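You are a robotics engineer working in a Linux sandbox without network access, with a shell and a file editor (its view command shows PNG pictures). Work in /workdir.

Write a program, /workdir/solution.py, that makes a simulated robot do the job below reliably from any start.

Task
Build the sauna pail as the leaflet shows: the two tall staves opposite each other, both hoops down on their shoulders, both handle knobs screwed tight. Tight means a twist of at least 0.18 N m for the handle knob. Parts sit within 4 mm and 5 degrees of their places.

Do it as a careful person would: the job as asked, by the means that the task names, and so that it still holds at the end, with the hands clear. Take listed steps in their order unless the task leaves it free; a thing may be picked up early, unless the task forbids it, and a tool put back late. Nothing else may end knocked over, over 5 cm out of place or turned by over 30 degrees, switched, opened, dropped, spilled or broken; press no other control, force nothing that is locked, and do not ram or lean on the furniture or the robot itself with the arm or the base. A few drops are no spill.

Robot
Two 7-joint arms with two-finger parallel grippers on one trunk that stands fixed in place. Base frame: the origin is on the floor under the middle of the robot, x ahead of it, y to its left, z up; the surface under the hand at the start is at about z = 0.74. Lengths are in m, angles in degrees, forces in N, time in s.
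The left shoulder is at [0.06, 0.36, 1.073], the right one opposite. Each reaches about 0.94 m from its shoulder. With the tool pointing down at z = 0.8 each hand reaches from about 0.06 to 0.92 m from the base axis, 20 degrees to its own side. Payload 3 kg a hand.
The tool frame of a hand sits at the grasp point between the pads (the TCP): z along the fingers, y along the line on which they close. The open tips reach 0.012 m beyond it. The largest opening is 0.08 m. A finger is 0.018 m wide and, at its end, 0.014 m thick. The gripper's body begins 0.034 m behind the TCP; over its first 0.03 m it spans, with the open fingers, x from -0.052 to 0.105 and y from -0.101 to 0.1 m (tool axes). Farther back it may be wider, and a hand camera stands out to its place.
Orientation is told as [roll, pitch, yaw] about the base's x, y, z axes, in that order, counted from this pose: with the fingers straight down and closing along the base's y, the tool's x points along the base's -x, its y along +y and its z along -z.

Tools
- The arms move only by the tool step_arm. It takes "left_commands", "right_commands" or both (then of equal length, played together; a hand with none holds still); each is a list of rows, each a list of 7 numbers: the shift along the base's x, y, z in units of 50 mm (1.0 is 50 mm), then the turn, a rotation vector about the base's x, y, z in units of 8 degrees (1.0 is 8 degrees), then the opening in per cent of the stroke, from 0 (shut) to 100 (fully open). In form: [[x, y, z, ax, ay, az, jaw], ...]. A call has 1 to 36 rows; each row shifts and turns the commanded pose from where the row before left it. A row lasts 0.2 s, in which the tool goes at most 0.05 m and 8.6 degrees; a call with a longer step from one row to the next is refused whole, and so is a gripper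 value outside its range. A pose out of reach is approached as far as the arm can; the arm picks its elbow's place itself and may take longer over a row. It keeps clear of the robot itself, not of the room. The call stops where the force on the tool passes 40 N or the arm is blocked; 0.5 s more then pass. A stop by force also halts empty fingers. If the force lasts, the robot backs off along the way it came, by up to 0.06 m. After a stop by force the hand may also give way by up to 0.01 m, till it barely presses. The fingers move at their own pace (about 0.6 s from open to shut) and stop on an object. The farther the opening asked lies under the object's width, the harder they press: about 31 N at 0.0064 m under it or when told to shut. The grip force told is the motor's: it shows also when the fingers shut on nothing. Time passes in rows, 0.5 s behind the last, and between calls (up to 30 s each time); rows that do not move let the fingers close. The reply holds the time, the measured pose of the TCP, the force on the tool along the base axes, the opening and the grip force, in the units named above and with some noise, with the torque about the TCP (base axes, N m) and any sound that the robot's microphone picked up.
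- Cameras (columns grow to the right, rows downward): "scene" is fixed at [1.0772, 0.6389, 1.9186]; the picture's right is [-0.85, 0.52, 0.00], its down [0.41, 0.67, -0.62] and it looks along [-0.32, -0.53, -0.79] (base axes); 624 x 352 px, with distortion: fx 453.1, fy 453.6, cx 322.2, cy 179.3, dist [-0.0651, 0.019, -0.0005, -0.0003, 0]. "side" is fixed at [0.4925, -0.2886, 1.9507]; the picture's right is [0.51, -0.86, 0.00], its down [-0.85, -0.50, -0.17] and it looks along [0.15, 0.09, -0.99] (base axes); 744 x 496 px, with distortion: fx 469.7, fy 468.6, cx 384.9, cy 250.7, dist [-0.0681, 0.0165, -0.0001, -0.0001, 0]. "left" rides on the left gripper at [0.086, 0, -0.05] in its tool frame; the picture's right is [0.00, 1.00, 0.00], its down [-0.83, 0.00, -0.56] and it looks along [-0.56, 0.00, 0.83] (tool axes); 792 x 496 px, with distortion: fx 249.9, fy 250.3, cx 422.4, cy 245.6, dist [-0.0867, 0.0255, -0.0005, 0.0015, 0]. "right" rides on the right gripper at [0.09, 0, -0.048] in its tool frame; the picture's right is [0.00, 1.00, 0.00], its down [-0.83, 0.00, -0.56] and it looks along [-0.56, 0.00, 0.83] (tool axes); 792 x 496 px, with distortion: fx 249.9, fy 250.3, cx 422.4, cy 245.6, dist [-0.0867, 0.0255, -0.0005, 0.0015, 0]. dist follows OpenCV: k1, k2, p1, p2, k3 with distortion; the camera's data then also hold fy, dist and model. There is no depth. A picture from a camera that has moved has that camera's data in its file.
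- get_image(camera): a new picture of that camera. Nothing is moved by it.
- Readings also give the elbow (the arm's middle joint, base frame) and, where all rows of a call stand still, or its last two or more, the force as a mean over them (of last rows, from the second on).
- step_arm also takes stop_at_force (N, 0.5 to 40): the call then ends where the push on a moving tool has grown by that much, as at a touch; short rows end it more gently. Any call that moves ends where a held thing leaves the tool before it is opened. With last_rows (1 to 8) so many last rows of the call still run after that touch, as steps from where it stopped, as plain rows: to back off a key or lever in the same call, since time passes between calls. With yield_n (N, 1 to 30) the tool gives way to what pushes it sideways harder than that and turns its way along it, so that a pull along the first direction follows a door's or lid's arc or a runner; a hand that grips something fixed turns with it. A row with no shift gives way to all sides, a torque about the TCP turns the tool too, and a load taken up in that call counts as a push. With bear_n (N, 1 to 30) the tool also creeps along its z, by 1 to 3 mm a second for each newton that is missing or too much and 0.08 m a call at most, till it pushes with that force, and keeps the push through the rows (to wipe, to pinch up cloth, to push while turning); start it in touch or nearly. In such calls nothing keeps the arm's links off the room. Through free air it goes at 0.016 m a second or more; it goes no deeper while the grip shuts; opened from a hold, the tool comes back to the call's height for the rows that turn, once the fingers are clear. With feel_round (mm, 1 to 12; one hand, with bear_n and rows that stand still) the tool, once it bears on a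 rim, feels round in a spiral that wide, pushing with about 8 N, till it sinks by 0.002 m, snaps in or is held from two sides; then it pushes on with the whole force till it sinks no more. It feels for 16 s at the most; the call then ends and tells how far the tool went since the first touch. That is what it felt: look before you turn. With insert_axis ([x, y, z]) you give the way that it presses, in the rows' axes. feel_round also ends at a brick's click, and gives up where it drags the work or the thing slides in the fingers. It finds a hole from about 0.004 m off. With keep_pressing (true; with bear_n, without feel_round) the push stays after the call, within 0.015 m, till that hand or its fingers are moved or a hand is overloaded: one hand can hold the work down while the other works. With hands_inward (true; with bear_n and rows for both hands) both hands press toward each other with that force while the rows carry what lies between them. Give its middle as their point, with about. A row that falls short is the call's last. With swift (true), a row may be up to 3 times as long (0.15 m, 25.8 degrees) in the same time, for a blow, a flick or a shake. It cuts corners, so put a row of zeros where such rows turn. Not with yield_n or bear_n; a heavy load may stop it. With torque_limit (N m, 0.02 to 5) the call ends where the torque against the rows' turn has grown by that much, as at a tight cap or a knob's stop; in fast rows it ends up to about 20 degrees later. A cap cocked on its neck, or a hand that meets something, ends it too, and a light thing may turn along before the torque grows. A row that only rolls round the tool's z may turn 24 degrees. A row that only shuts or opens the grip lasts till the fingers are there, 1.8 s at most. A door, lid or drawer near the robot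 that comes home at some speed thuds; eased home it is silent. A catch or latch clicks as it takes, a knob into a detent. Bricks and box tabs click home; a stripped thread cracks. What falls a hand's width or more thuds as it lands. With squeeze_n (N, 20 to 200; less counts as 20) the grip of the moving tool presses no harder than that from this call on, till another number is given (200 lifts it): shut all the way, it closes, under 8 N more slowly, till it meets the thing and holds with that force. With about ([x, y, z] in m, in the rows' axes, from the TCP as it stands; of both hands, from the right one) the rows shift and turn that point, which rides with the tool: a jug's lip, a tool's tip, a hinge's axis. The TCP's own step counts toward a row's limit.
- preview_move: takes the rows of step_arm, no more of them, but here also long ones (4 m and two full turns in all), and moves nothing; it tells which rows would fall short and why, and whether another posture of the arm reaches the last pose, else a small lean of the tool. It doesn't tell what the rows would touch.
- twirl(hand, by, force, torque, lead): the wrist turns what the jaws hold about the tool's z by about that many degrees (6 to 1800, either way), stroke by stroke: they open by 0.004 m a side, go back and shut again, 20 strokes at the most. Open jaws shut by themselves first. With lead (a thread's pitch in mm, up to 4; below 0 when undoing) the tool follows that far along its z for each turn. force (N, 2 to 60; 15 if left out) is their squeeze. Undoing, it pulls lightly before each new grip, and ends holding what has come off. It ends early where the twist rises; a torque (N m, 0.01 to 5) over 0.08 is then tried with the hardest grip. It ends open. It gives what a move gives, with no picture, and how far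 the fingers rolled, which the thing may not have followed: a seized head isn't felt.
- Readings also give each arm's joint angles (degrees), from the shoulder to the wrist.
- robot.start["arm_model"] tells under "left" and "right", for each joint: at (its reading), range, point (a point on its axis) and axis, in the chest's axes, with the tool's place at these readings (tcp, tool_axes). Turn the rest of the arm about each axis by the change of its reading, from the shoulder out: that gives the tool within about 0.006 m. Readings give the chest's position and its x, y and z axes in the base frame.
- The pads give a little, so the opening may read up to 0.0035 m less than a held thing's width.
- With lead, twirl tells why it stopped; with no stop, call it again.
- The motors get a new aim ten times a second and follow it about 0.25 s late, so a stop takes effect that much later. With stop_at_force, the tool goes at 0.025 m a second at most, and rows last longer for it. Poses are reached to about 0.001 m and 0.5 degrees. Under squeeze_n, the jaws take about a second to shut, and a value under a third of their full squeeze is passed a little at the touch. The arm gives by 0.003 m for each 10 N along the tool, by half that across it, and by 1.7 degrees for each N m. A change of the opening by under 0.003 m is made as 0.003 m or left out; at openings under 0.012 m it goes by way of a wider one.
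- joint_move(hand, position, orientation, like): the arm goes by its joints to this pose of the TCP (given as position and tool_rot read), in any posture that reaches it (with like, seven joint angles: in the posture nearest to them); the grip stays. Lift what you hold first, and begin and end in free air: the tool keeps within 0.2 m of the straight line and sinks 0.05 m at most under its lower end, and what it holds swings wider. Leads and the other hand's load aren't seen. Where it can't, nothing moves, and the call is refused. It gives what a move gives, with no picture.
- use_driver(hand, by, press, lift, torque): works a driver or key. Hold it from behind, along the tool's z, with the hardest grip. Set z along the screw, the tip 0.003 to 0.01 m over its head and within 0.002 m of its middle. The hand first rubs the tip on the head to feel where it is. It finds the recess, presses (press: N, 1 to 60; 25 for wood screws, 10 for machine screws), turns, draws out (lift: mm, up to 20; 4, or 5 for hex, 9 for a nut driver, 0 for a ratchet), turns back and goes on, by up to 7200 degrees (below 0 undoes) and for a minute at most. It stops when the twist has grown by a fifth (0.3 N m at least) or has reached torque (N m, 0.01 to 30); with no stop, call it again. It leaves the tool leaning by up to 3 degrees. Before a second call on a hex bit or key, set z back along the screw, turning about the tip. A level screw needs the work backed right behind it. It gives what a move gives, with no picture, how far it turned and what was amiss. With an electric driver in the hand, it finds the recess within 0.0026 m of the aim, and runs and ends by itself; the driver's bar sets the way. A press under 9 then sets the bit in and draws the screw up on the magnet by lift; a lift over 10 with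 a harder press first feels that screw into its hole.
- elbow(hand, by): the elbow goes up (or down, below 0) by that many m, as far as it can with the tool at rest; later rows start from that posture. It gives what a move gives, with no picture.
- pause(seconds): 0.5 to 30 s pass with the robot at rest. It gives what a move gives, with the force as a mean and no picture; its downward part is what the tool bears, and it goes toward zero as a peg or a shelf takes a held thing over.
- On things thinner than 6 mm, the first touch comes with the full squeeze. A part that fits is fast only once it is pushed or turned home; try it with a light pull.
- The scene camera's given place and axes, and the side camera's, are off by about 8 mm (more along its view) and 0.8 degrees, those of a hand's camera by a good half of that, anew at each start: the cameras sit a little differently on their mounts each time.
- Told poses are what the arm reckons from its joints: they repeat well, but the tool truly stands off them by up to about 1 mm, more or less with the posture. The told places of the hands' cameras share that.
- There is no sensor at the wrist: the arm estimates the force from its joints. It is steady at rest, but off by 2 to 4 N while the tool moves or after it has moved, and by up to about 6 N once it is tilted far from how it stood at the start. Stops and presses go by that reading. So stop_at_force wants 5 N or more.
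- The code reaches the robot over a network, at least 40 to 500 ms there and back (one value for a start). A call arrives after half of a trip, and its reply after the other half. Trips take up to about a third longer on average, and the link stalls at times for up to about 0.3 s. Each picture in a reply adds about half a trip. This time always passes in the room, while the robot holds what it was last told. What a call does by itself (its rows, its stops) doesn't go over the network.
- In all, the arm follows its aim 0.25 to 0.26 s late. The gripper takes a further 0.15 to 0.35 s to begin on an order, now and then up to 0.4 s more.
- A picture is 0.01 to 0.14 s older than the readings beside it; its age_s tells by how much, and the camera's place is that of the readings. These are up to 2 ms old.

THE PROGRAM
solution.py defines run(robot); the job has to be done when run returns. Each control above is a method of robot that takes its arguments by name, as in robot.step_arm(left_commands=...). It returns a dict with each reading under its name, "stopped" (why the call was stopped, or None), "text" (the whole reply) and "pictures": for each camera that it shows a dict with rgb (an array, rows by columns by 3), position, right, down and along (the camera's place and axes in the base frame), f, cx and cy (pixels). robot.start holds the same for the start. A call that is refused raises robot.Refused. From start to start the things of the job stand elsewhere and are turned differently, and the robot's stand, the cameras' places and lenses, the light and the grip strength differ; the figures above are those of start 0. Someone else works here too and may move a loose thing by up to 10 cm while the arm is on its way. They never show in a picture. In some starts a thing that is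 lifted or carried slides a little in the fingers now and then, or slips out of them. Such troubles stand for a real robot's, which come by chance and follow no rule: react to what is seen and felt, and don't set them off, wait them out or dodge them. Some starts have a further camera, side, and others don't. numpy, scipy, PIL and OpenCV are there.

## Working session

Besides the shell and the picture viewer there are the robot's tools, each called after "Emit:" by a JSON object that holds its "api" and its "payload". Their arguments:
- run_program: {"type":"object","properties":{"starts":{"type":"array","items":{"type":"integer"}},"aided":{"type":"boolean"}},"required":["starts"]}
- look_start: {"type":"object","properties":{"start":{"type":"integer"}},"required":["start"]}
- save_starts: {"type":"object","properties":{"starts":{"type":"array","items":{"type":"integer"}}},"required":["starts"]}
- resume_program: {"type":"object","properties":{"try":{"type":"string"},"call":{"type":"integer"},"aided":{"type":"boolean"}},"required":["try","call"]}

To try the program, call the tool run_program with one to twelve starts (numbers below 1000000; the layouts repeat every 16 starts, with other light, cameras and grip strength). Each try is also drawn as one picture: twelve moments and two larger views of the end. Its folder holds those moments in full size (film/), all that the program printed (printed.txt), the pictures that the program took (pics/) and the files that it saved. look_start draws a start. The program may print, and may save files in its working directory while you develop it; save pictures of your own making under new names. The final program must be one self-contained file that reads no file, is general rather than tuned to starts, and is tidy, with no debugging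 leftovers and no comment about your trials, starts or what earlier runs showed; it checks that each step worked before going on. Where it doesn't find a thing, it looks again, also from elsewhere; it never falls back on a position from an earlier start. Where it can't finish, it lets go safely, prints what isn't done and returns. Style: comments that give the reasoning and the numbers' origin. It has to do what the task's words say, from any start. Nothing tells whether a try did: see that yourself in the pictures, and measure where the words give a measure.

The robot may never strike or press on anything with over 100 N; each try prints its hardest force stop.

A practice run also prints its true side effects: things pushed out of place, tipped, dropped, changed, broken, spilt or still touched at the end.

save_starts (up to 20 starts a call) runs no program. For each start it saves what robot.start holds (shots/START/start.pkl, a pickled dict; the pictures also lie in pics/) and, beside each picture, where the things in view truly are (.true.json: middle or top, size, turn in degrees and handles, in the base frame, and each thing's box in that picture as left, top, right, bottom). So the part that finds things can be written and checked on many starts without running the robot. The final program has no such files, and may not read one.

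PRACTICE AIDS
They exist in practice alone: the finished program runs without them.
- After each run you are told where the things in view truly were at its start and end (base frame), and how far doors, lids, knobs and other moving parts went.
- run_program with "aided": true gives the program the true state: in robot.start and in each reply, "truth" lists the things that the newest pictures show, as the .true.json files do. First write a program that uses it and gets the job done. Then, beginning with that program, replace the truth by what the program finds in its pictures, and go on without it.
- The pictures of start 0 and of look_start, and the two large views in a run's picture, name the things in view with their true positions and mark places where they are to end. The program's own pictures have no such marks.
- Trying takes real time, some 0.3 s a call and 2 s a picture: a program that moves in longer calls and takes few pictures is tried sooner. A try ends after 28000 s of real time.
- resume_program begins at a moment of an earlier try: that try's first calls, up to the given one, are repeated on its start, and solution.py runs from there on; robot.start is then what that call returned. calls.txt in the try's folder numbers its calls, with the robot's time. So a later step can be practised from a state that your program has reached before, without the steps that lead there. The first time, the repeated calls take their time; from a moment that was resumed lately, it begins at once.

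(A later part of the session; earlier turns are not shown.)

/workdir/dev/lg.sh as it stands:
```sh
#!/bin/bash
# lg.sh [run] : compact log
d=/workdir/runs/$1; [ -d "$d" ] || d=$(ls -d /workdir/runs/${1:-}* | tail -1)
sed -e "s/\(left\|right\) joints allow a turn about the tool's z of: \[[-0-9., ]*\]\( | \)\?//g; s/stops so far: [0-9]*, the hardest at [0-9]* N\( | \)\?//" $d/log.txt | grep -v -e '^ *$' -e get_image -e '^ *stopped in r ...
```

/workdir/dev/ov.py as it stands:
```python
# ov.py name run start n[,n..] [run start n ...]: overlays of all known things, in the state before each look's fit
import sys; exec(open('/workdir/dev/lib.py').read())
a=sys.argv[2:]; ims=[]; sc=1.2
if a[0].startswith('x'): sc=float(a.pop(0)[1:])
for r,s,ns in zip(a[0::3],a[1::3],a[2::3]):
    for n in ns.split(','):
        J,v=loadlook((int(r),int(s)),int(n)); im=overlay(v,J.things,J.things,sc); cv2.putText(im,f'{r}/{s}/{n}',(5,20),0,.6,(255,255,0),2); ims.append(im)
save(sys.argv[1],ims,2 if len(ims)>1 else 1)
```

```bash
cd /workdir; dev/lg.sh 010_start3 | grep -v -e '^ *File' -e '~~~' -e '\^\^\^' | grep -B14 -A5 "left the tool" | head -40 | cut -c1-220; dev/lg.sh 010_start3 | grep -c PICK; head -30 runs/010_start3/printed.txt | cut -c1-200; ls runs/010_start3/film
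```

```text
 > arrived [-1.4 -2.2 0.6] [0.1 -0.2 0.3] posture (-56, 1, (0.606), ([0.32, -0.3 , 1.27])) elbow [0.32 -0.32 1.26]
#16 t=46.9 right rows=19 p=[0.7358, -0.201, 0.8701] r=[0.1, -24.8, -50.0] F=[-0.4, -2.1, 0.9] w=0.0799 g=0.0
#17 t=48.1 elbow right rows=0 {'by': 0.018657521187424475} p=[0.7358, -0.2019, 0.8698] r=[0.1, -24.9, -50.0] F=[-2.4, -1.7, -0.6] w=0.0799 g=0.1
 > arrived [-2. -0.3 1.2] [-0.1 0.1 0.] posture (94, 1, (0.58), ([0.3 , -0.28, 1.28])) elbow [0.29 -0.24 1.28]
 > mount right [-2.6 -4.5 12.7] [-0. 0.5 -0.1] pail [734.7 -199.7 741.2] yaw -0.5 tilt 0.0
 > STATE 18 bring_near 
 > STATE 18 choose_handle 
 > STATE 18 set_stave tall stave [-90. -30. 0.] 0
#19 t=55.4 right rows=23 p=[0.6406, 0.2255, 1.0189] r=[0.2, -29.8, 86.3] F=[3.9, -1.4, 1.7] w=0.0359 g=0.0
#20 t=56.6 elbow right rows=0 {'by': 0.020224304836989893} p=[0.6402, 0.2257, 1.0192] r=[0.1, -29.9, 86.2] F=[3.4, -0.7, 1.7] w=0.0359 g=0.1
 > arrived [-1.3 0.3 2.] [-0. 0. 0.2] posture (-58, 2, (0.675), ([0.27, -0.18, 1.24])) elbow [0.3 -0.2 1.23]
 > track rack ok 0.97 n=132 moved [-0.2 -1. -0.4] [-0.2 -0. 0.1] -> rack [599. 94.2 740.] yaw 176.5 tilt 0.1
#22 t=59.5 right rows=11 p=[0.6422, 0.2222, 0.9528] r=[-0.2, -30.3, 86.9] F=[3.9, -1.4, 3.7] w=0.0359 g=0.1
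#23 t=60.9 right rows=2 p=[0.6422, 0.2221, 0.9528] r=[-0.2, -30.3, 86.9] F=[3.9, -1.4, 3.7] w=0.0103 g=31.8
#24 t=66.8 right rows=36 p=[0.5267, 0.221, 1.1174] r=[0.0, -30.4, 28.2] F=[1.3, 0.7, 1.8] w=0.0 g=25.2 stop=row 23: the held thing left the tool
 > TROUBLE the right arm was stopped: row 23: the held thing left the tool
 > Traceback (most recent call last):
 try: (MAIN if 'MAIN' in globals() else _run)(TAP)
 Job(robot).build()
 self.set_staves()
 self.attempt(self.next_stave)
 return step(*arguments)
 self.set_stave(*plan[0])
 r = old(self, *a, **k)
 self.lower(arm, SLOTS[slot], [(0.006, 0, 0.06 if stave.shape is TALL else STAVE_LIFT), (0.006, 0, TENON + 0.006)])
 self.travel(arm, holding(stops[0]))
 r = old(self, *a, **k)
 arm.go(*self.route(arm, goal), rest=1)
 raise Trouble(f"the {self.name} arm was stopped: {stopped}")
<run_path>.Trouble: the right arm was stopped: row 23: the held thing left the tool
0
0.006)])
    ~~~~~~~~~~^^^^^^^^^^^^^^^^^^^^^^^^^^^^^^^^^^^^^^^^^^^^^^^^^^^^^^^^^^^^^^^^^^^^^^^^^^^^^^^^^^^^^^^^^^^^^^^^^^^^^^^^
  File "solution.py", line 1161, in lower
    self.travel(arm, holding(stops[0]))
    ~~~~~~~~~~~^^^^^^^^^^^^^^^^^^^^^^^^
  File "solution.py", line 1322, in new
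    r = old(self, *a, **k)
  File "solution.py", line 824, in travel
    arm.go(*self.route(arm, goal), rest=1)
    ~~~~~~^^^^^^^^^^^^^^^^^^^^^^^^^^^^^^^^
  File "solution.py", line 693, in go
    raise Trouble(f"the {self.name} arm was stopped: {stopped}")
<run_path>.Trouble: the right arm was stopped: stopped in row 23 (right hand): the held thing left the tool; the commanded pose is now the measured one

Traceback (most recent call last):
  File "solution.py", line 1360, in run
    checkpoint('end'); print('calls', TAP.n, 'clock', TAP.clock, 'cpu', round(time.process_time()))
    ~~~~~~~~~~^^^^^^^
  File "solution.py", line 1309, in checkpoint
    if TAP: pickle.dump(plain(JOB), open(f'state_{TAP.n:03d}.pkl', 'wb')); say('STATE', TAP.n, tag)
            ~~~~~~~~~~~^^^^^^^^^^^^^^^^^^^^^^^^^^^^^^^^^^^^^^^^^^^^^^^^^^
_pickle.PicklingError: Can't pickle <class '<run_path>.Grip'>: import of module '<run_path>' failed
00_0s.png
01_7s.png
02_12s.png
03_12s.png
04_19s.png
05_38s.png
06_47s.png
07_55s.png
08_61s.png
09_61s.png
10_67s.png
11_67s.png
```

View /workdir/runs/010_start3/film.png

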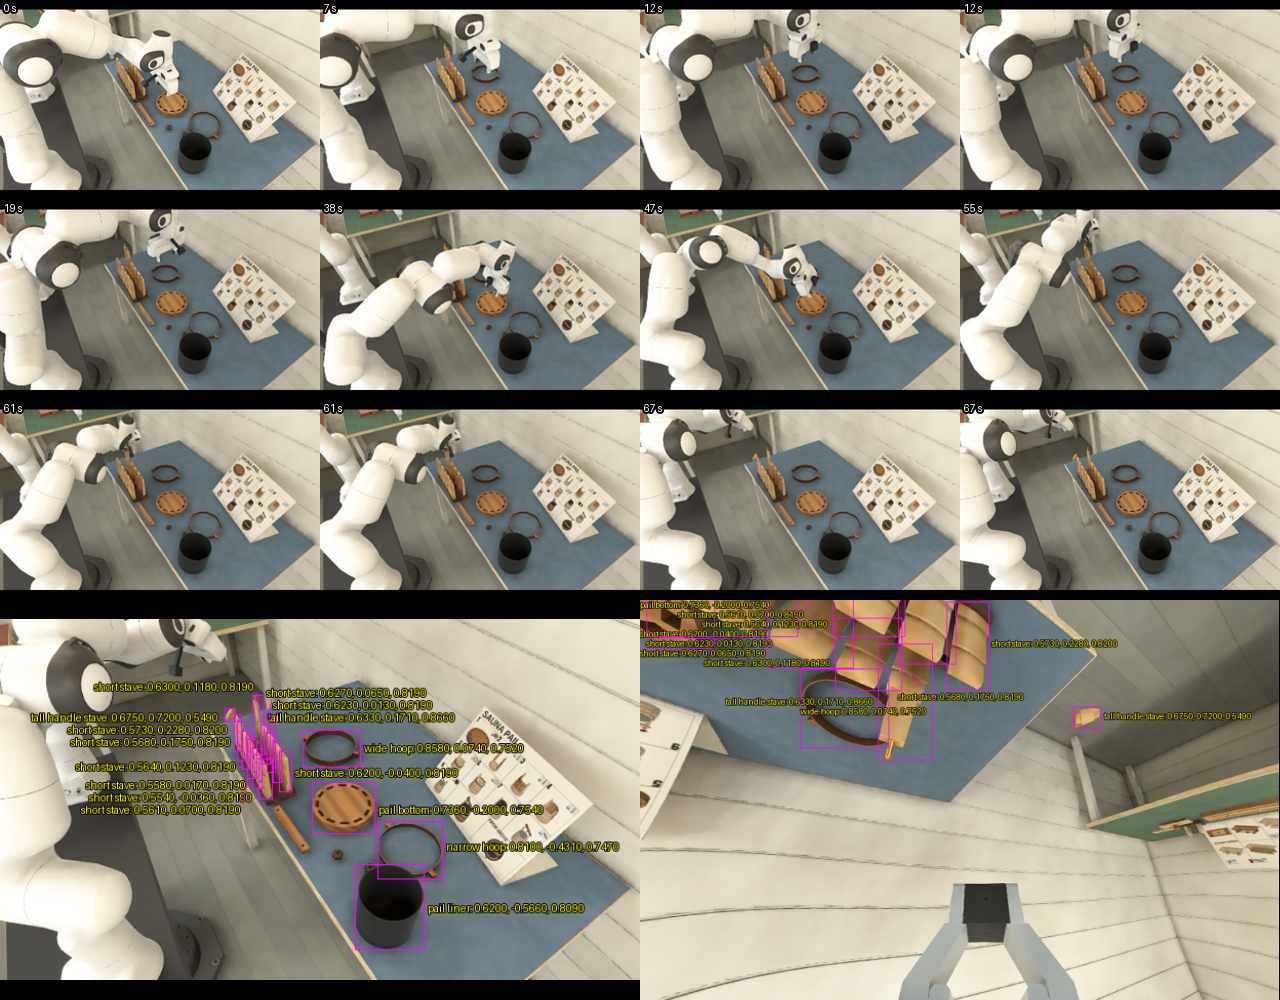

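```bash
cd /workdir; dev/lg.sh 011_start3 | grep -e STATE -e TROUBLE -e EXC -e SLID| cut -c1-150; for k in 0 1 2 3 5 6 7 8 9 10 11 12; do echo == $k; dev/lg.sh 029_start$k | grep -e STATE -e 'follow' | awk '/STATE/{s=$0;f=1} /follow/{ if(f){print s " :: " $0; f=0} }' | sed 's/ > STATE //; s/next_stave//; s/> follow//; s/in hand//' | awk '{ok=1; print}' | python -c "
import sys,re
for i,l in enumerate(sys.stdin):
    v=[float(x) for x in re.findall(r'-?\d+\.\d*',l.split('n=')[1])]
    if 'FAILED' in l or 'SLID' in l or max(abs(v[0]),abs(v[2]))>1.5 or max(map(abs,v[3:]))>1.2: print(i,l.strip()[:130])
"; done
```

```text
 > STATE 18 bring_near 
 > STATE 18 choose_handle 
 > STATE 18 set_stave tall stave [-90. -30. 0.] 0
 > STATE 31 set_stave tall stave [-90. -20. 0.] 6
 > STATE 43 set_stave short stave [-90. -30. 0.] 1
 > STATE 54 set_stave short stave [-90. -14. 0.] 2
 > STATE 66 set_stave short stave [-90. 0. 0.] 3
 > STATE 77 set_stave short stave [-90. 0. 0.] 4
 > STATE 88 set_stave short stave [90. -30. -0.] 5
 > TROUBLE the short stave is caught
 > EXC Trouble('the short stave is caught') lower:1166 < set_stave:1129 < next_stave:1144 < attempt:1232 < set_staves:1135 < build:1240
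 > STATE 99 end
== 0
2 49   ::   short stave FAILED 0.44 n=39  [-0. -0. -0.] [0. 0. 0.]
14 211 set_liner  ::   liner ok 0.91 n=98 SLID  [5.2 -2.1 -1.3] [0.6 0.4 -0.2]
== 1
== 2
== 3
== 5
1 37   ::   tall stave FAILED 0.34 n=78  [0. -0. 0.] [0. 0. 0.]
2 69   ::   tall stave ok 0.88 n=82  [-25.6 -3.3 24.3] [-0.9 15.8 2.8]
3 96   ::   tall stave ok 0.88 n=79  [-26.3 -3.3 24.4] [-1. 15.4 2.9]
== 6
== 7
14 216 set_liner  ::   liner ok 0.95 n=83  [-2. -0.9 0.2] [0.5 0.6 -0.2]
== 8
== 9
== 10
13 231 set_hoop wide hoop ::   wide hoop ok 0.99 n=108  [-0.2 -1.3 -0.7] [0. 1.4 -0.3]
14 280 set_hoop wide hoop ::   wide hoop ok 0.97 n=90  [-1. -1.3 -0.3] [0.1 -4.9 -0.2]
16 316 set_liner  ::   liner ok 0.94 n=86  [1.7 0.3 0.] [0.3 0.1 0.3]
== 11
7 100   ::   short stave FAILED 0.64 n=38  [-0. -0. -0.] [0. 0. 0.]
== 12
```

```bash
cd /workdir; dev/lg.sh 029_start11 | tail -32 | cut -c1-190;  grep -n get_image runs/029_start11/log.txt | tail -14 | cut -c1-20 | tr '\n' ' '
```

```text
 > follow short stave ok 0.88 n=45 in hand [-0. -0.5 -1.2] [0.6 -0. -0.3]
 > track pail FAILED 0.38 n=199 moved [0. 0. 0.] [0. 0. 0.] -> pail [722.7 -184.7 739.] yaw 33.7 tilt 0.1
 > search False 0.38 n=199 pail [722.7 -184.7 739.] yaw 33.7 tilt 0.1
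#157 t=440.6 right rows=18 p=[0.7213, -0.1861, 1.0399] r=[-0.3, 0.2, 0.2] F=[-1.3, -0.2, 1.3] w=0.0117 g=32.2
 > arrived [1.4 -1.4 0.1] [0.3 0.2 -0.2] posture (14, 1, (0.622), ([0.26, -0.3 , 1.32])) elbow [0.26 -0.28 1.32]
 > search True 0.93 n=302 pail [722.5 -185.1 739.6] yaw 33.8 tilt 0.2
 > TROUBLE the pail is not where it was
#159 t=443.4 pause right rows=0 {'seconds': 1} p=[0.7213, -0.1861, 1.04] r=[-0.3, 0.2, 0.3] F=[-1.3, -0.2, 1.3] w=0.0117 g=31.7
 > STATE 159 next_stave 
#160 t=448.4 right rows=22 p=[0.8084, -0.1847, 1.0453] r=[-0.9, -30.0, 94.4] F=[-0.6, 1.0, 3.6] w=0.0117 g=31.7
 > arrived [0.2 0. -0.6] [-0.1 -0.1 -0.1] posture (-96, 1, (0.687), ([0.33, -0.33, 1.25])) elbow [0.34 -0.34 1.25]
 > follow short stave ok 0.86 n=46 in hand [0.1 -0.5 -1.2] [0.6 -0.1 -0.4]
 > track pail FAILED 0.52 n=199 moved [0. 0. 0.] [-0. -0. 0.] -> pail [722.5 -185.1 739.6] yaw 33.8 tilt 0.2
 > search False 0.52 n=199 pail [722.5 -185.1 739.6] yaw 33.8 tilt 0.2
#162 t=452.9 right rows=16 p=[0.7214, -0.1864, 1.0396] r=[0.1, -0.1, -0.2] F=[0.7, -1.2, 1.5] w=0.0117 g=32.0
 > arrived [1.1 -1.3 0.4] [-0.1 -0.1 0.2] posture (14, 1, (0.622), ([0.26, -0.3 , 1.32])) elbow [0.26 -0.28 1.32]
 > search True 0.91 n=298 pail [722.8 -185. 739.7] yaw 33.8 tilt 0.2
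 > TROUBLE the pail is not where it was
#164 t=455.7 pause right rows=0 {'seconds': 1} p=[0.7214, -0.1864, 1.0397] r=[0.1, -0.1, -0.1] F=[0.7, -1.3, 1.4] w=0.0117 g=32.0
 > STATE 164 next_stave 
#165 t=460.8 right rows=22 p=[0.8084, -0.1845, 1.045] r=[-1.1, -30.1, 94.1] F=[-1.9, 0.2, 2.5] w=0.0117 g=32.1
 > arrived [0. -0. 0.] [0.1 -0.1 0.3] posture (-96, 0, (0.686), ([0.33, -0.33, 1.25])) elbow [0.34 -0.34 1.25]
 > follow short stave ok 0.85 n=46 in hand [0. -0.5 -1.2] [0.6 -0.1 -0.5]
 > track pail FAILED 0.53 n=201 moved [0. 0. 0.] [0. 0. 0.] -> pail [722.8 -185. 739.7] yaw 33.8 tilt 0.2
 > search False 0.53 n=201 pail [722.8 -185. 739.7] yaw 33.8 tilt 0.2
#167 t=465.2 right rows=16 p=[0.7213, -0.1855, 1.0399] r=[0.1, 0.0, 0.1] F=[1.5, -1.5, 2.0] w=0.0117 g=32.3
 > arrived [1.5 -0.5 0.1] [-0.1 0. -0.1] posture (14, 1, (0.622), ([0.26, -0.3 , 1.32])) elbow [0.26 -0.28 1.32]
 > search True 0.92 n=298 pail [722.7 -184.7 740.] yaw 33.9 tilt 0.3
 > TROUBLE the pail is not where it was
#169 t=468.0 pause right rows=0 {'seconds': 1} p=[0.7214, -0.1856, 1.04] r=[0.1, 0.0, 0.1] F=[1.4, -1.4, 2.1] w=0.0117 g=31.9
 > EXC Trouble('the pail is not where it was') confirm:904 < sight:1196 < look:1216 < lower:1219 < next_stave:1185 < attempt:1404 < build:1414
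 > STATE 169 end
344:#129 get_image { 349:#131 get_image { 355:#133 get_image { 368:#137 get_image { 379:#142 get_image { 384:#144 get_image { 392:#147 get_image { 405:#151 get_image { 416:#156 get_image { 423:#158 get_image { 431:#161 get_image { 438:#163 get_image { 446:#166 get_image { 453:#168 get_image { 
```

```bash
cd /workdir; python dev/ov.py a x1.1 29 11 156,161 29 0 $(grep -B2 'follow short stave FAILED' runs/029_start0/log.txt | grep -o '^#[0-9]* get_image' | head -1 | tr -dc 0-9) 29 5 44
```

```text
(no output)
```

View /workdir/v/a.png

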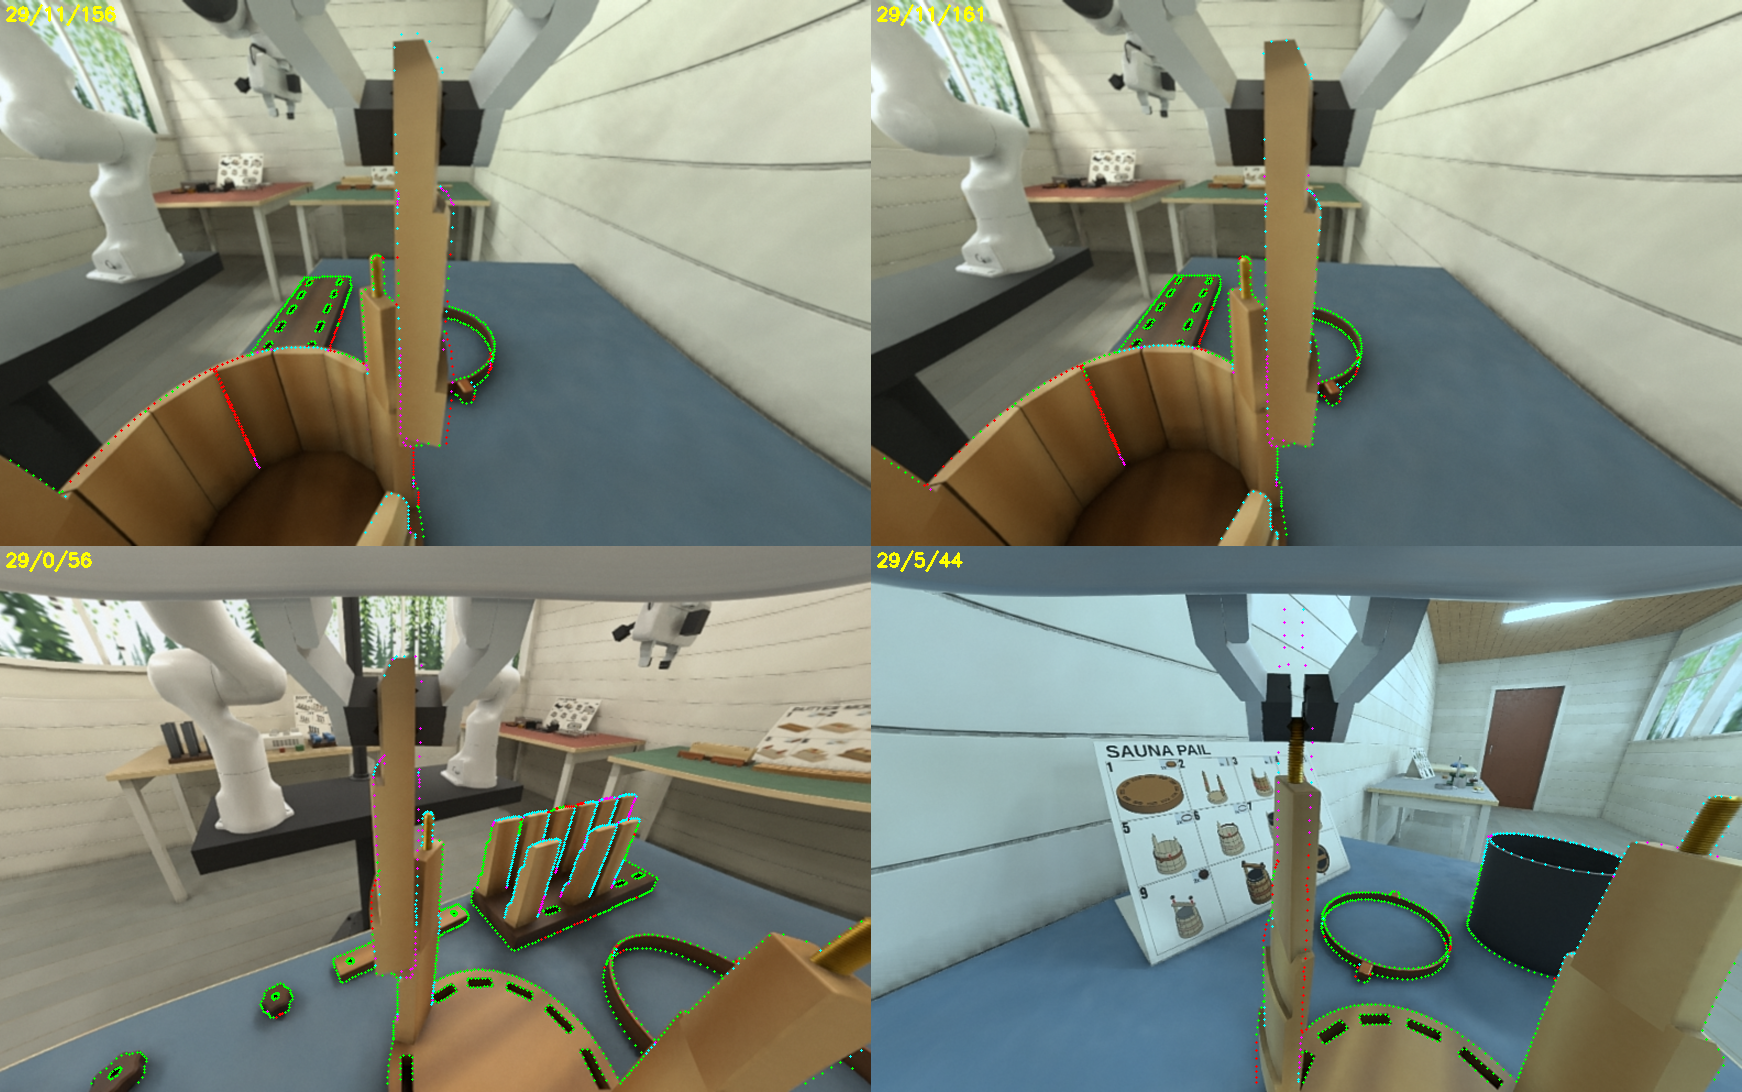

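```bash
cd /workdir; dev/lg.sh 029_start10 | sed -n '/set_hoop wide/,/set_hoop narrow/p' | grep -v -e arrived | cut -c1-150 | head -90; grep -n "passed\|40 N\|hardest at [3-9][0-9]" runs/029_start0/log.txt | head -3 | cut -c1-400
```

```text
 > STATE 178 set_hoop wide hoop
#179 t=502.5 right rows=24 p=[0.4495, -0.5003, 1.1204] r=[0.0, 0.0, 0.0] F=[0.0, 0.8, -0.1] w=0.0356 g=0.1
#180 t=506.6 left rows=16 p=[0.6307, 0.0852, 0.872] r=[0.0, 0.0, -0.1] F=[-2.1, 0.8, -0.6] w=0.08 g=0.2
#182 t=510.8 left rows=15 p=[0.6311, 0.0863, 0.8723] r=[0.0, -15.2, 90.3] F=[-1.8, 0.4, -0.7] w=0.08 g=0.1
#184 t=517.4 left rows=26 p=[0.6292, 0.0841, 0.8696] r=[-0.1, -14.7, -89.7] F=[-1.7, -0.5, -0.8] w=0.08 g=0.1
#186 t=521.5 left rows=14 p=[0.6323, 0.0853, 0.871] r=[0.4, -0.3, -170.3] F=[-1.8, 1.3, -1.0] w=0.08 g=0.0
#187 t=523.0 elbow left rows=0 {'by': 0.0209948030716407} p=[0.6321, 0.0849, 0.8707] r=[0.4, -0.3, -170.2] F=[-1.4, 1.8, -0.8] w=0.08 g=0.1
 > mount left [-5.8 -1.5 7.1] [-0.2 -0.2 0.4] pail [741.9 -215.8 741.7] yaw 17.2 tilt 0.1
 > PICK left wide hoop [847.3 83.2 740.9] yaw 82.4 tilt 0.0 [-45. 0. 0.] [0.065 0.065 0.017] slot 11
#189 t=530.2 left rows=29 p=[0.7909, 0.1556, 0.8011] r=[0.2, 0.4, 37.0] F=[-2.0, -0.2, -1.2] w=0.0304 g=0.0
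 > track wide hoop ok 0.88 n=190 moved [0.7 -0.5 -1.9] [0.1 -0.1 -0.9] -> wide hoop [847.9 83.8 739.] yaw 81.4 tilt 0.1
#191 t=533.3 left rows=9 p=[0.7929, 0.1577, 0.756] r=[-0.1, -0.2, 36.9] F=[-0.7, -0.4, -0.2] w=0.0304 g=0.1
#192 t=534.8 left rows=2 p=[0.7929, 0.1578, 0.7561] r=[-0.3, -0.2, 36.9] F=[-0.6, 0.9, 0.7] w=0.002 g=42.7
#193 t=537.5 left rows=9 p=[0.7751, 0.1341, 0.7764] r=[0.3, 0.2, 52.0] F=[-1.0, 2.1, -3.3] w=0.002 g=43.4
 > follow wide hoop ok 0.98 n=99 in hand [0.5 -1.1 -0.1] [0.8 -0.1 0.1]
#195 t=540.2 left rows=7 touch p=[0.7757, 0.1328, 0.7559] r=[-0.6, -0.2, 52.3] F=[0.1, -0.5, -2.1] w=0.002 g=42.8
#196 t=541.7 left rows=2 p=[0.7759, 0.1329, 0.7548] r=[-0.6, -0.2, 52.3] F=[-0.5, 0.9, -1.1] w=0.03 g=0.1
 > PICK left wide hoop [848.3 78. 740.] yaw 97.4 tilt 0.0 [0. 37. 0.] [0.108 0. 0.017] slot 11
#197 t=546.4 left rows=19 p=[0.8336, 0.1847, 0.7997] r=[-0.1, 36.8, 97.5] F=[-1.3, 0.8, -0.7] w=0.04 g=0.1
 > track wide hoop ok 0.89 n=175 moved [1.1 -1.1 -1.2] [-0.1 -0. 1.7] -> wide hoop [849.3 79.2 738.8] yaw 99.1 tilt 0.1
#199 t=549.4 left rows=9 p=[0.8307, 0.1842, 0.756] r=[0.3, 37.2, 99.1] F=[-1.9, 0.4, 0.2] w=0.04 g=0.1
#200 t=551.2 left rows=2 p=[0.8307, 0.1842, 0.7561] r=[0.2, 37.2, 99.1] F=[-2.3, 0.9, 0.5] w=0.014 g=43.0
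#201 t=556.7 left rows=22 p=[0.7098, -0.1124, 1.0242] r=[0.2, 36.9, 107.0] F=[0.7, 1.2, -1.1] w=0.014 g=42.9
 > follow wide hoop ok 0.99 n=107 in hand [-0.4 -1.2 -0.6] [-0.2 0.4 -0.3]
 > track pail ok 0.86 n=308 moved [1.5 1. -2.9] [-0. -0.1 -1.] -> pail [743. -214.3 738.8] yaw 16.2 tilt 0.1
#203 t=563.1 left rows=25 touch p=[0.7129, -0.1111, 0.9194] r=[0.3, 37.3, 107.1] F=[-3.4, 0.3, -1.0] w=0.014 g=42.6
 > follow wide hoop ok 0.99 n=92 in hand [-0.3 -1. -0.6] [0. 0.5 -0.3]
 > track pail ok 0.86 n=161 moved [-0.2 -0.3 -0.7] [-0. -0. -0.1] -> pail [742.9 -214.7 738.2] yaw 16.1 tilt 0.1
 > excess wide hoop 105.6 of 105 [0.6 -1.7 105.] [0. -0.3 0.7]
#205 t=566.8 left rows=12 touch p=[0.7129, -0.1118, 0.8793] r=[0.0, 37.8, 105.9] F=[-0.4, 0.4, -0.3] w=0.014 g=43.2
 > follow wide hoop ok 0.99 n=42 in hand [-0.2 -1. -0.7] [0.1 0.4 -0.3]
 > track pail ok 0.74 n=52 moved [-0.6 -0.2 0.8] [-0. 0. 0.2] -> pail [742.3 -215.1 738.9] yaw 16.3 tilt 0.1
 > excess wide hoop 64.7 of 65 [-0.1 -0. 64.4] [-0.1 0.2 -0.6]
#207 t=569.9 left rows=9 touch p=[0.7118, -0.1119, 0.8595] r=[0.5, 37.5, 106.7] F=[0.2, 0.1, -1.2] w=0.014 g=42.6
 > follow wide hoop ok 0.96 n=14 SLID in hand [-1.3 -1.4 -1.5] [0. -5. -0.1]
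 > track pail ok 0.89 n=77 moved [0. -0.1 -0.1] [-0. 0. -0.1] -> pail [742.4 -215.2 738.8] yaw 16.2 tilt 0.1
 > excess wide hoop 65.3 of 45 [-2.4 -0.3 55.] [0.3 5.3 0.3]
#209 t=573.4 left rows=8 p=[0.7119, -0.1122, 0.8799] r=[0.5, 37.5, 106.7] F=[-0.9, -0.2, -1.8] w=0.014 g=42.6
 > follow wide hoop ok 0.99 n=42 in hand [0.9 -1.1 -1.7] [0.1 -0.4 -0.3]
 > track pail ok 0.71 n=50 moved [-0.1 -0.1 0.3] [-0. 0. 0.1] -> pail [742.3 -215.2 739.1] yaw 16.3 tilt 0.2
#211 t=576.5 left rows=9 touch p=[0.712, -0.1127, 0.8612] r=[0.0, 36.9, 106.4] F=[-1.7, 1.4, 0.4] w=0.014 g=43.2
 > follow wide hoop ok 0.91 n=14 in hand [-1.5 -1. -1.5] [-0.2 -5.6 -0.2]
 > track pail ok 0.91 n=76 moved [-0. 0. -0.1] [-0. 0. -0.1] -> pail [742.2 -215.2 739.] yaw 16.2 tilt 0.2
 > excess wide hoop 67.2 of 45 [-3.3 -0.5 57.1] [-0.3 5.2 0.2]
#213 t=579.2 left rows=7 p=[0.7114, -0.1126, 0.879] r=[0.0, 36.9, 106.4] F=[-1.8, 0.7, -1.6] w=0.014 g=43.0
 > follow wide hoop ok 0.99 n=42 in hand [1. -1.1 -1.7] [0.1 -0.3 -0.3]
 > track pail ok 0.84 n=43 moved [0.1 -0.3 0.2] [-0. 0. 0.1] -> pail [742.4 -215.5 739.2] yaw 16.3 tilt 0.2
#215 t=582.2 left rows=9 touch p=[0.7098, -0.1121, 0.8609] r=[0.1, 37.0, 107.5] F=[-3.4, -0.9, -0.6] w=0.014 g=42.9
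 > follow wide hoop ok 0.88 n=18 in hand [-0.9 -1.2 -1.7] [0.3 -4.4 -0.]
 > track pail ok 0.93 n=70 moved [-0.4 0.1 -0.3] [-0. 0. -0.] -> pail [742. -215.5 738.9] yaw 16.3 tilt 0.2
 > excess wide hoop 61.7 of 45 [-1.4 -0.3 53.8] [0.2 4. 1.]
#217 t=585.0 left rows=7 p=[0.7103, -0.1118, 0.8796] r=[0.1, 37.0, 107.5] F=[-1.8, 0.7, -1.3] w=0.014 g=43.2
 > follow wide hoop ok 0.99 n=45 in hand [1. -1.1 -1.7] [0.2 -0.1 -0.3]
 > track pail ok 0.72 n=50 moved [0.3 -0. 0.3] [-0. 0. 0.1] -> pail [742.3 -215.5 739.2] yaw 16.4 tilt 0.2
#219 t=588.1 left rows=9 touch p=[0.7133, -0.1137, 0.861] r=[0.3, 37.1, 106.2] F=[-1.8, -0.2, -2.6] w=0.014 g=42.8
 > follow wide hoop ok 0.65 n=6 in hand [-1.3 -2.4 -1.5] [0.2 -5. 0.]
 > track pail ok 0.91 n=80 moved [0.4 -0.9 -0.4] [0. 0. 0.4] -> pail [742.9 -216.3 738.8] yaw 16.7 tilt 0.2
 > excess wide hoop 65.0 of 45 [-3.2 1. 55.8] [0.3 4.7 -0.6]
#221 t=590.8 left rows=7 p=[0.7127, -0.1133, 0.8795] r=[0.2, 37.1, 106.2] F=[-1.9, 0.9, -1.3] w=0.014 g=42.7
 > follow wide hoop ok 0.99 n=42 in hand [1. -1.1 -1.8] [0.2 -0.2 -0.3]
 > track pail ok 0.74 n=45 moved [-0.5 0.4 0.2] [-0. -0. -0.3] -> pail [742.3 -216. 739.] yaw 16.5 tilt 0.3
#223 t=593.7 left rows=8 touch p=[0.7118, -0.1131, 0.8609] r=[0.4, 37.5, 106.3] F=[-2.8, 0.5, -1.2] w=0.014 g=43.0
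 > follow wide hoop ok 0.98 n=13 in hand [-1.2 -1.3 -1.6] [0.2 -4.7 -0.1]
 > track pail ok 0.92 n=80 moved [-0.3 -0. -0.3] [-0. -0. 0.1] -> pail [742. -216.1 738.7] yaw 16.6 tilt 0.3
 > excess wide hoop 65.3 of 45 [-3. 0.6 56.1] [0.4 4.8 -0.5]
#225 t=596.5 left rows=7 p=[0.7118, -0.1133, 0.8792] r=[0.4, 37.5, 106.3] F=[-2.5, 0.1, -1.5] w=0.014 g=43.0
 > follow wide hoop ok 0.97 n=42 in hand [1.1 -1.1 -1.8] [0.1 -0. -0.4]
 > track pail ok 0.76 n=45 moved [0.4 0.1 0.3] [-0. 0. -0.2] -> pail [742.4 -215.9 739.] yaw 16.4 tilt 0.3
#227 t=599.6 left rows=9 touch p=[0.7113, -0.1125, 0.8608] r=[0.0, 37.3, 107.1] F=[-1.4, -0.6, -0.2] w=0.014 g=43.2
 > follow wide hoop ok 0.82 n=19 in hand [-1.3 -2.5 -1.6] [-0.2 -4.6 0.]
 > track pail ok 0.92 n=74 moved [-0.3 -0.1 0.1] [-0. -0. 0.1] -> pail [742.2 -216.1 739.] yaw 16.5 tilt 0.3
 > excess wide hoop 63.7 of 45 [-2.2 -0.4 55.1] [-0.2 4.4 0.9]
#229 t=602.8 left rows=7 p=[0.7117, -0.1128, 0.879] r=[0.0, 37.3, 107.1] F=[-1.3, 1.3, -2.7] w=0.014 g=42.9
 > follow wide hoop ok 0.97 n=41 in hand [1.2 -1.1 -1.9] [0.1 0. -0.3]
 > track pail ok 0.76 n=47 moved [-0.1 -0.1 -0.1] [-0. 0. -0.1] -> pail [742.1 -216.2 738.9] yaw 16.4 tilt 0.4
 > TROUBLE the wide hoop is caught
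#231 t=605.1 pause right rows=0 {'seconds': 1} p=[0.45, -0.5, 1.1202] r=[0.0, 0.1, 0.1] F=[-0.7, 0.6, -1.3] w=0.0356 g=0.1
 > STATE 231 set_hoop wide hoop
#232 t=608.8 left rows=14 p=[0.7117, -0.1101, 1.0235] r=[0.0, 37.3, 107.1] F=[-1.7, -1.0, -0.8] w=0.014 g=42.6
 > follow wide hoop ok 0.99 n=108 in hand [-0.2 -1.3 -0.7] [0. 1.4 -0.3]
 > track pail ok 0.85 n=322 moved [1. 1.7 -0.3] [0.4 -0. -0.1] -> pail [742.6 -214.2 738.6] yaw 16.3 tilt 0.1
#234 t=615.2 left rows=25 touch p=[0.712, -0.1119, 0.9187] r=[0.4, 38.6, 106.5] F=[-3.0, 1.0, -2.3] w=0.014 g=42.7
 > follow wide hoop ok 1.00 n=95 in hand [-0.1 -1.1 -0.7] [0.1 1.5 -0.3]
 > track pail ok 0.86 n=173 moved [-0.1 -0.8 -0.5] [-0. -0. -0.2] -> pail [742.7 -215.1 738.1] yaw 16.2 tilt 0.1
 > excess wide hoop 105.2 of 105 [0.5 0.2 105.] [0.1 -0. -0.1]
#236 t=618.9 left rows=12 touch p=[0.7125, -0.1124, 0.8795] r=[0.3, 38.6, 106.5] F=[-1.9, 0.6, -1.1] w=0.014 g=42.6
 > follow wide hoop ok 0.99 n=41 in hand [1.3 -1.1 -1.9] [0.2 0.3 -0.3]
 > track pail ok 0.70 n=56 moved [-0.5 -0.1 0.5] [-0.1 -0. 0.2] -> pail [742.3 -215.3 738.6] yaw 16.4 tilt 0.1
 > excess wide hoop 66.9 of 65 [0.1 -0.1 64.7] [0.2 1.1 -0.3]
#238 t=622.1 left rows=9 touch p=[0.7112, -0.1128, 0.8609] r=[-0.1, 37.5, 106.6] F=[-2.7, 0.2, -2.3] w=0.014 g=43.5
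51:#22 t=60.2 step_arm right rows=4 {'bear_n': 10} p=[0.7293, -0.1813, 0.7798] r=[0.0, 0.0, 15.0] F=[-0.8, 0.2, 5.0] M=[-0.29, 0.34, -0.11] w=0.0599 g=0.0 q=[7, 49, 9, 91, -10, 42, 6] stop=stopped in row 3 (right hand): the force on the tool passed its limit at 40 N (the readings are from after the stop); the commanded pose is now the measured one
52:    right joints allow a turn about the tool's z of: [140.0, -240.0] | stops so far: 1, the hardest at 40 N | stopped in row 3 (right hand): the force on the tool passed its limit at 40 N (the readings are from after the stop); the commanded pose is now the measured one
54:    right joints allow a turn about the tool's z of: [140.0, -240.0] | stops so far: 1, the hardest at 40 N
```

```bash
cd /workdir; dev/lg.sh 029_start10 | sed -n '/STATE 231/,/set_hoop narrow/p' | grep -e excess -e TROUBLE -e touch | cut -c1-130 | tail -32; for k in 0 1 6 7 8 12; do echo == $k;  dev/lg.sh 029_start$k | grep -e 'excess .* hoop' -e 'excess liner' -e 'excess handle' | sed 's/ > excess //' | awk '{printf "%s | ", $0} END{print ""}' | sed 's/\[[^]]*\] \[[^]]*\]//g'; done; dev/lg.sh 029_start0 | sed -n 26,36p | cut -c1-200; python dev/ov.py a x1.1 29 10 206,208,210,212
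```

```text
 > excess wide hoop 67.0 of 45 [-3.1 -0.2 57.] [0.2 5.2 0.1]
#246 t=633.4 left rows=8 touch p=[0.7099, -0.112, 0.8607] r=[0.5, 37.9, 107.6] F=[-2.9, -1.6, -1.6] w=0.014 g=42.7
 > excess wide hoop 68.2 of 45 [-1.8 0.9 57.5] [0.5 5.5 0.9]
#250 t=640.1 left rows=9 touch p=[0.7122, -0.1131, 0.8593] r=[-0.1, 39.2, 106.1] F=[-1.0, 0.8, -0.9] w=0.014 g=43.6
 > excess wide hoop 81.3 of 45 [-5.8 0.8 66.3] [0.4 7.7 -0.2]
#254 t=646.8 left rows=10 touch p=[0.7111, -0.1129, 0.861] r=[-0.5, 38.0, 105.4] F=[-1.3, 0.4, -1.3] w=0.014 g=43.3
 > excess wide hoop 45.6 of 45 [0.1 0.8 45.4] [-0.1 0. -0.7]
#256 t=651.8 left rows=14 touch p=[0.7116, -0.1133, 0.8144] r=[-0.1, 39.2, 106.0] F=[-0.2, 1.0, 1.5] w=0.014 g=42.6 stop=row 14: T
 > excess wide hoop 3.0 of -3 [-0.1 -1.6 0.7] [0.2 1.2 -0.4]
#260 t=660.8 left rows=16 touch p=[0.7106, -0.109, 0.8145] r=[-0.1, 31.5, 106.6] F=[-1.4, 1.1, 0.4] w=0.014 g=43.1 stop=row 16: TO
 > excess wide hoop 7.6 of -3 [-0.1 -1.1 5.7] [-0.1 0.9 0.]
#264 t=669.1 left rows=16 touch p=[0.7068, -0.1063, 0.8147] r=[0.2, 31.5, 107.8] F=[-1.4, -1.2, -0.6] w=0.014 g=42.7 stop=row 16: 
 > excess wide hoop 6.8 of -3 [1.1 -0. 5.2] [0. 0.8 0.9]
#268 t=677.0 left rows=14 touch p=[0.7102, -0.1048, 0.8143] r=[-0.1, 31.4, 105.7] F=[-1.1, 0.7, -0.5] w=0.014 g=43.1 stop=row 14: 
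 > excess wide hoop 5.6 of -3 [-0.6 -0.2 4.3] [-0.1 0.7 -0.9]
#272 t=685.1 left rows=14 touch p=[0.7086, -0.1048, 0.8145] r=[-0.1, 31.6, 105.9] F=[-0.5, -0.9, -1.0] w=0.014 g=43.0 stop=row 14:
 > excess wide hoop 6.4 of -3 [-0.2 0.5 4.7] [-0.1 0.8 -0.7]
#276 t=693.2 left rows=14 touch p=[0.7087, -0.1048, 0.8142] r=[0.0, 31.5, 107.1] F=[-1.4, 0.1, 0.4] w=0.014 g=42.8 stop=row 14: TO
 > excess wide hoop 6.3 of -3 [-0.5 -1.5 4.7] [-0.1 0.8 0.5]
 > TROUBLE the wide hoop is caught
#283 t=709.7 left rows=27 touch p=[0.7084, -0.106, 0.917] r=[-0.3, 32.3, 106.5] F=[-1.5, 0.0, -1.1] w=0.014 g=42.8
 > excess wide hoop 104.4 of 105 [0.7 0.3 103.7] [-0.2 -0.3 -0.5]
#285 t=713.6 left rows=12 touch p=[0.7083, -0.1073, 0.8781] r=[0.4, 32.7, 107.4] F=[-0.8, -0.4, -2.2] w=0.014 g=43.3
 > excess wide hoop 65.2 of 65 [-0.2 -0.2 64.7] [0.2 -0.2 -0.2]
#287 t=716.6 left rows=9 touch p=[0.7067, -0.1074, 0.8583] r=[0.0, 32.8, 107.7] F=[-0.8, -0.4, -1.6] w=0.014 g=42.8
 > excess wide hoop 56.1 of 45 [-3.1 -0.2 51.4] [-0.1 2.4 0.5]
#291 t=722.3 left rows=8 touch p=[0.7078, -0.1076, 0.8586] r=[0.1, 33.1, 107.3] F=[-1.7, -0.5, -2.9] w=0.014 g=42.8
 > excess wide hoop 57.9 of 45 [-3.9 0. 52.6] [-0. 2.8 -0.1]
#295 t=728.2 left rows=9 touch p=[0.7055, -0.1059, 0.8583] r=[-0.1, 32.9, 108.0] F=[-0.8, 1.4, -0.8] w=0.014 g=42.8
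 > excess wide hoop 44.9 of 45 [2.2 0.1 44.4] [-0.2 -0.2 0.7]
#297 t=732.3 left rows=14 touch p=[0.7084, -0.108, 0.8141] r=[0.1, 33.6, 107.6] F=[-3.1, 0.1, 5.0] w=0.014 g=42.9
 > excess wide hoop 2.4 of -3 [-0.5 -0.9 1.6] [-0. 0.4 0.2]
== 0
wide hoop 105.4 of 105  | wide hoop 66.0 of 65  | wide hoop 47.1 of 45  | wide hoop 1.6 of -3  | narrow hoop 110.2 of 110  | narrow hoop 89.2 of 90  | narrow hoop 41.0 of 40  | narrow hoop -0.4 of -3  | liner 200.5 of 200  | liner 129.9 of 130  | liner 95.2 of 95  | liner 0.7 of -3  | handle bar 27.4 of 27  | handle bar 14.4 of 14  | handle bar -0.5 of -3  | 
== 1
wide hoop 105.6 of 105  | wide hoop 65.7 of 65  | wide hoop 49.2 of 45  | wide hoop 3.3 of -3  | wide hoop 2.6 of -3  | narrow hoop 110.5 of 110  | narrow hoop 88.9 of 90  | narrow hoop 40.4 of 40  | narrow hoop 0.4 of -3  | liner 200.7 of 200  | liner 129.8 of 130  | liner 95.2 of 95  | liner 1.2 of -3  | handle bar 26.8 of 27  | handle bar 14.7 of 14  | handle bar -0.3 of -3  | 
== 6
wide hoop 105.4 of 105  | wide hoop 64.6 of 65  | wide hoop 48.5 of 45  | wide hoop 3.2 of -3  | wide hoop 1.8 of -3  | narrow hoop 110.1 of 110  | narrow hoop 89.0 of 90  | narrow hoop 40.4 of 40  | narrow hoop 0.4 of -3  | liner 200.7 of 200  | liner 129.8 of 130  | liner 95.1 of 95  | liner 1.4 of -3  | handle bar 26.7 of 27  | handle bar 14.4 of 14  | handle bar 0.0 of -3  | 
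== 7
wide hoop 105.6 of 105  | wide hoop 65.5 of 65  | wide hoop 47.9 of 45  | wide hoop 1.8 of -3  | narrow hoop 110.5 of 110  | narrow hoop 89.6 of 90  | narrow hoop 39.8 of 40  | narrow hoop 0.0 of -3  | liner 200.4 of 200  | liner 130.1 of 130  | liner 95.5 of 95  | liner -0.3 of -3  | handle bar 27.5 of 27  | handle bar 14.5 of 14  | handle bar -0.2 of -3  | 
== 8
wide hoop 106.0 of 105  | wide hoop 65.6 of 65  | wide hoop 48.0 of 45  | wide hoop 2.4 of -3  | narrow hoop 110.1 of 110  | narrow hoop 89.2 of 90  | narrow hoop 39.5 of 40  | narrow hoop 0.6 of -3  | liner 200.2 of 200  | liner 130.1 of 130  | liner 94.6 of 95  | liner 0.9 of -3  | 
== 12
wide hoop 104.9 of 105  | wide hoop 66.0 of 65  | wide hoop 49.4 of 45  | wide hoop 1.2 of -3  | narrow hoop 110.0 of 110  | narrow hoop 89.5 of 90  | narrow hoop 39.5 of 40  | narrow hoop -0.1 of -3  | liner 200.1 of 200  | liner 132.6 of 130  | liner 96.0 of 95  | liner 0.6 of -3  | 
 > STATE 18 bring_near 
#19 t=56.8 right rows=12 p=[0.7311, -0.1811, 0.8054] r=[0.0, 0.2, 15.0] F=[0.9, 0.6, 0.9] w=0.0599 g=0.0
 > arrived [-0.8 0.1 -0.2] [0. 0.2 -0.1] posture (0, 0, (0.609), ([0.33, -0.29, 1.24])) elbow [0.34 -0.31 1.23]
 > track pail ok 1.00 n=303 moved [0. 0.1 -0.] [-0. -0. -0.] -> pail [740.1 -178.7 740.2] yaw 3.5 tilt 0.0
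#21 t=59.1 right rows=8 touch p=[0.7305, -0.1815, 0.7796] r=[0.0, 0.0, 14.9] F=[1.3, 1.5, 5.4] w=0.0599 g=0.1
#22 t=60.2 right rows=4 {'bear_n': 10} p=[0.7293, -0.1813, 0.7798] r=[0.0, 0.0, 15.0] F=[-0.8, 0.2, 5.0] w=0.0599 g=0.0 stop=row 3: the force on the tool passed its limit at 40 N (the readings are fro
#23 t=63.1 right rows=11 p=[0.7299, -0.1817, 0.8795] r=[0.0, -0.1, 15.0] F=[2.5, 0.4, -0.7] w=0.0599 g=0.0
 > track pail ok 1.00 n=360 moved [8.8 1.9 0.1] [-0. 0. 0.] -> pail [739.9 -178.6 740.2] yaw 3.6 tilt 0.0
 > STATE 24 choose_handle 
 > PICK right tall stave [647.7 178.7 767.2] yaw 174.6 tilt 0.1 [-90. -30. 0.] [-0. 0. 0.186] slot 6
#25 t=68.1 right rows=13 p=[0.6475, 0.1787, 1.0205] r=[0.1, -30.0, 84.5] F=[0.7, 0.1, 1.4] w=0.0361 g=0.1
```

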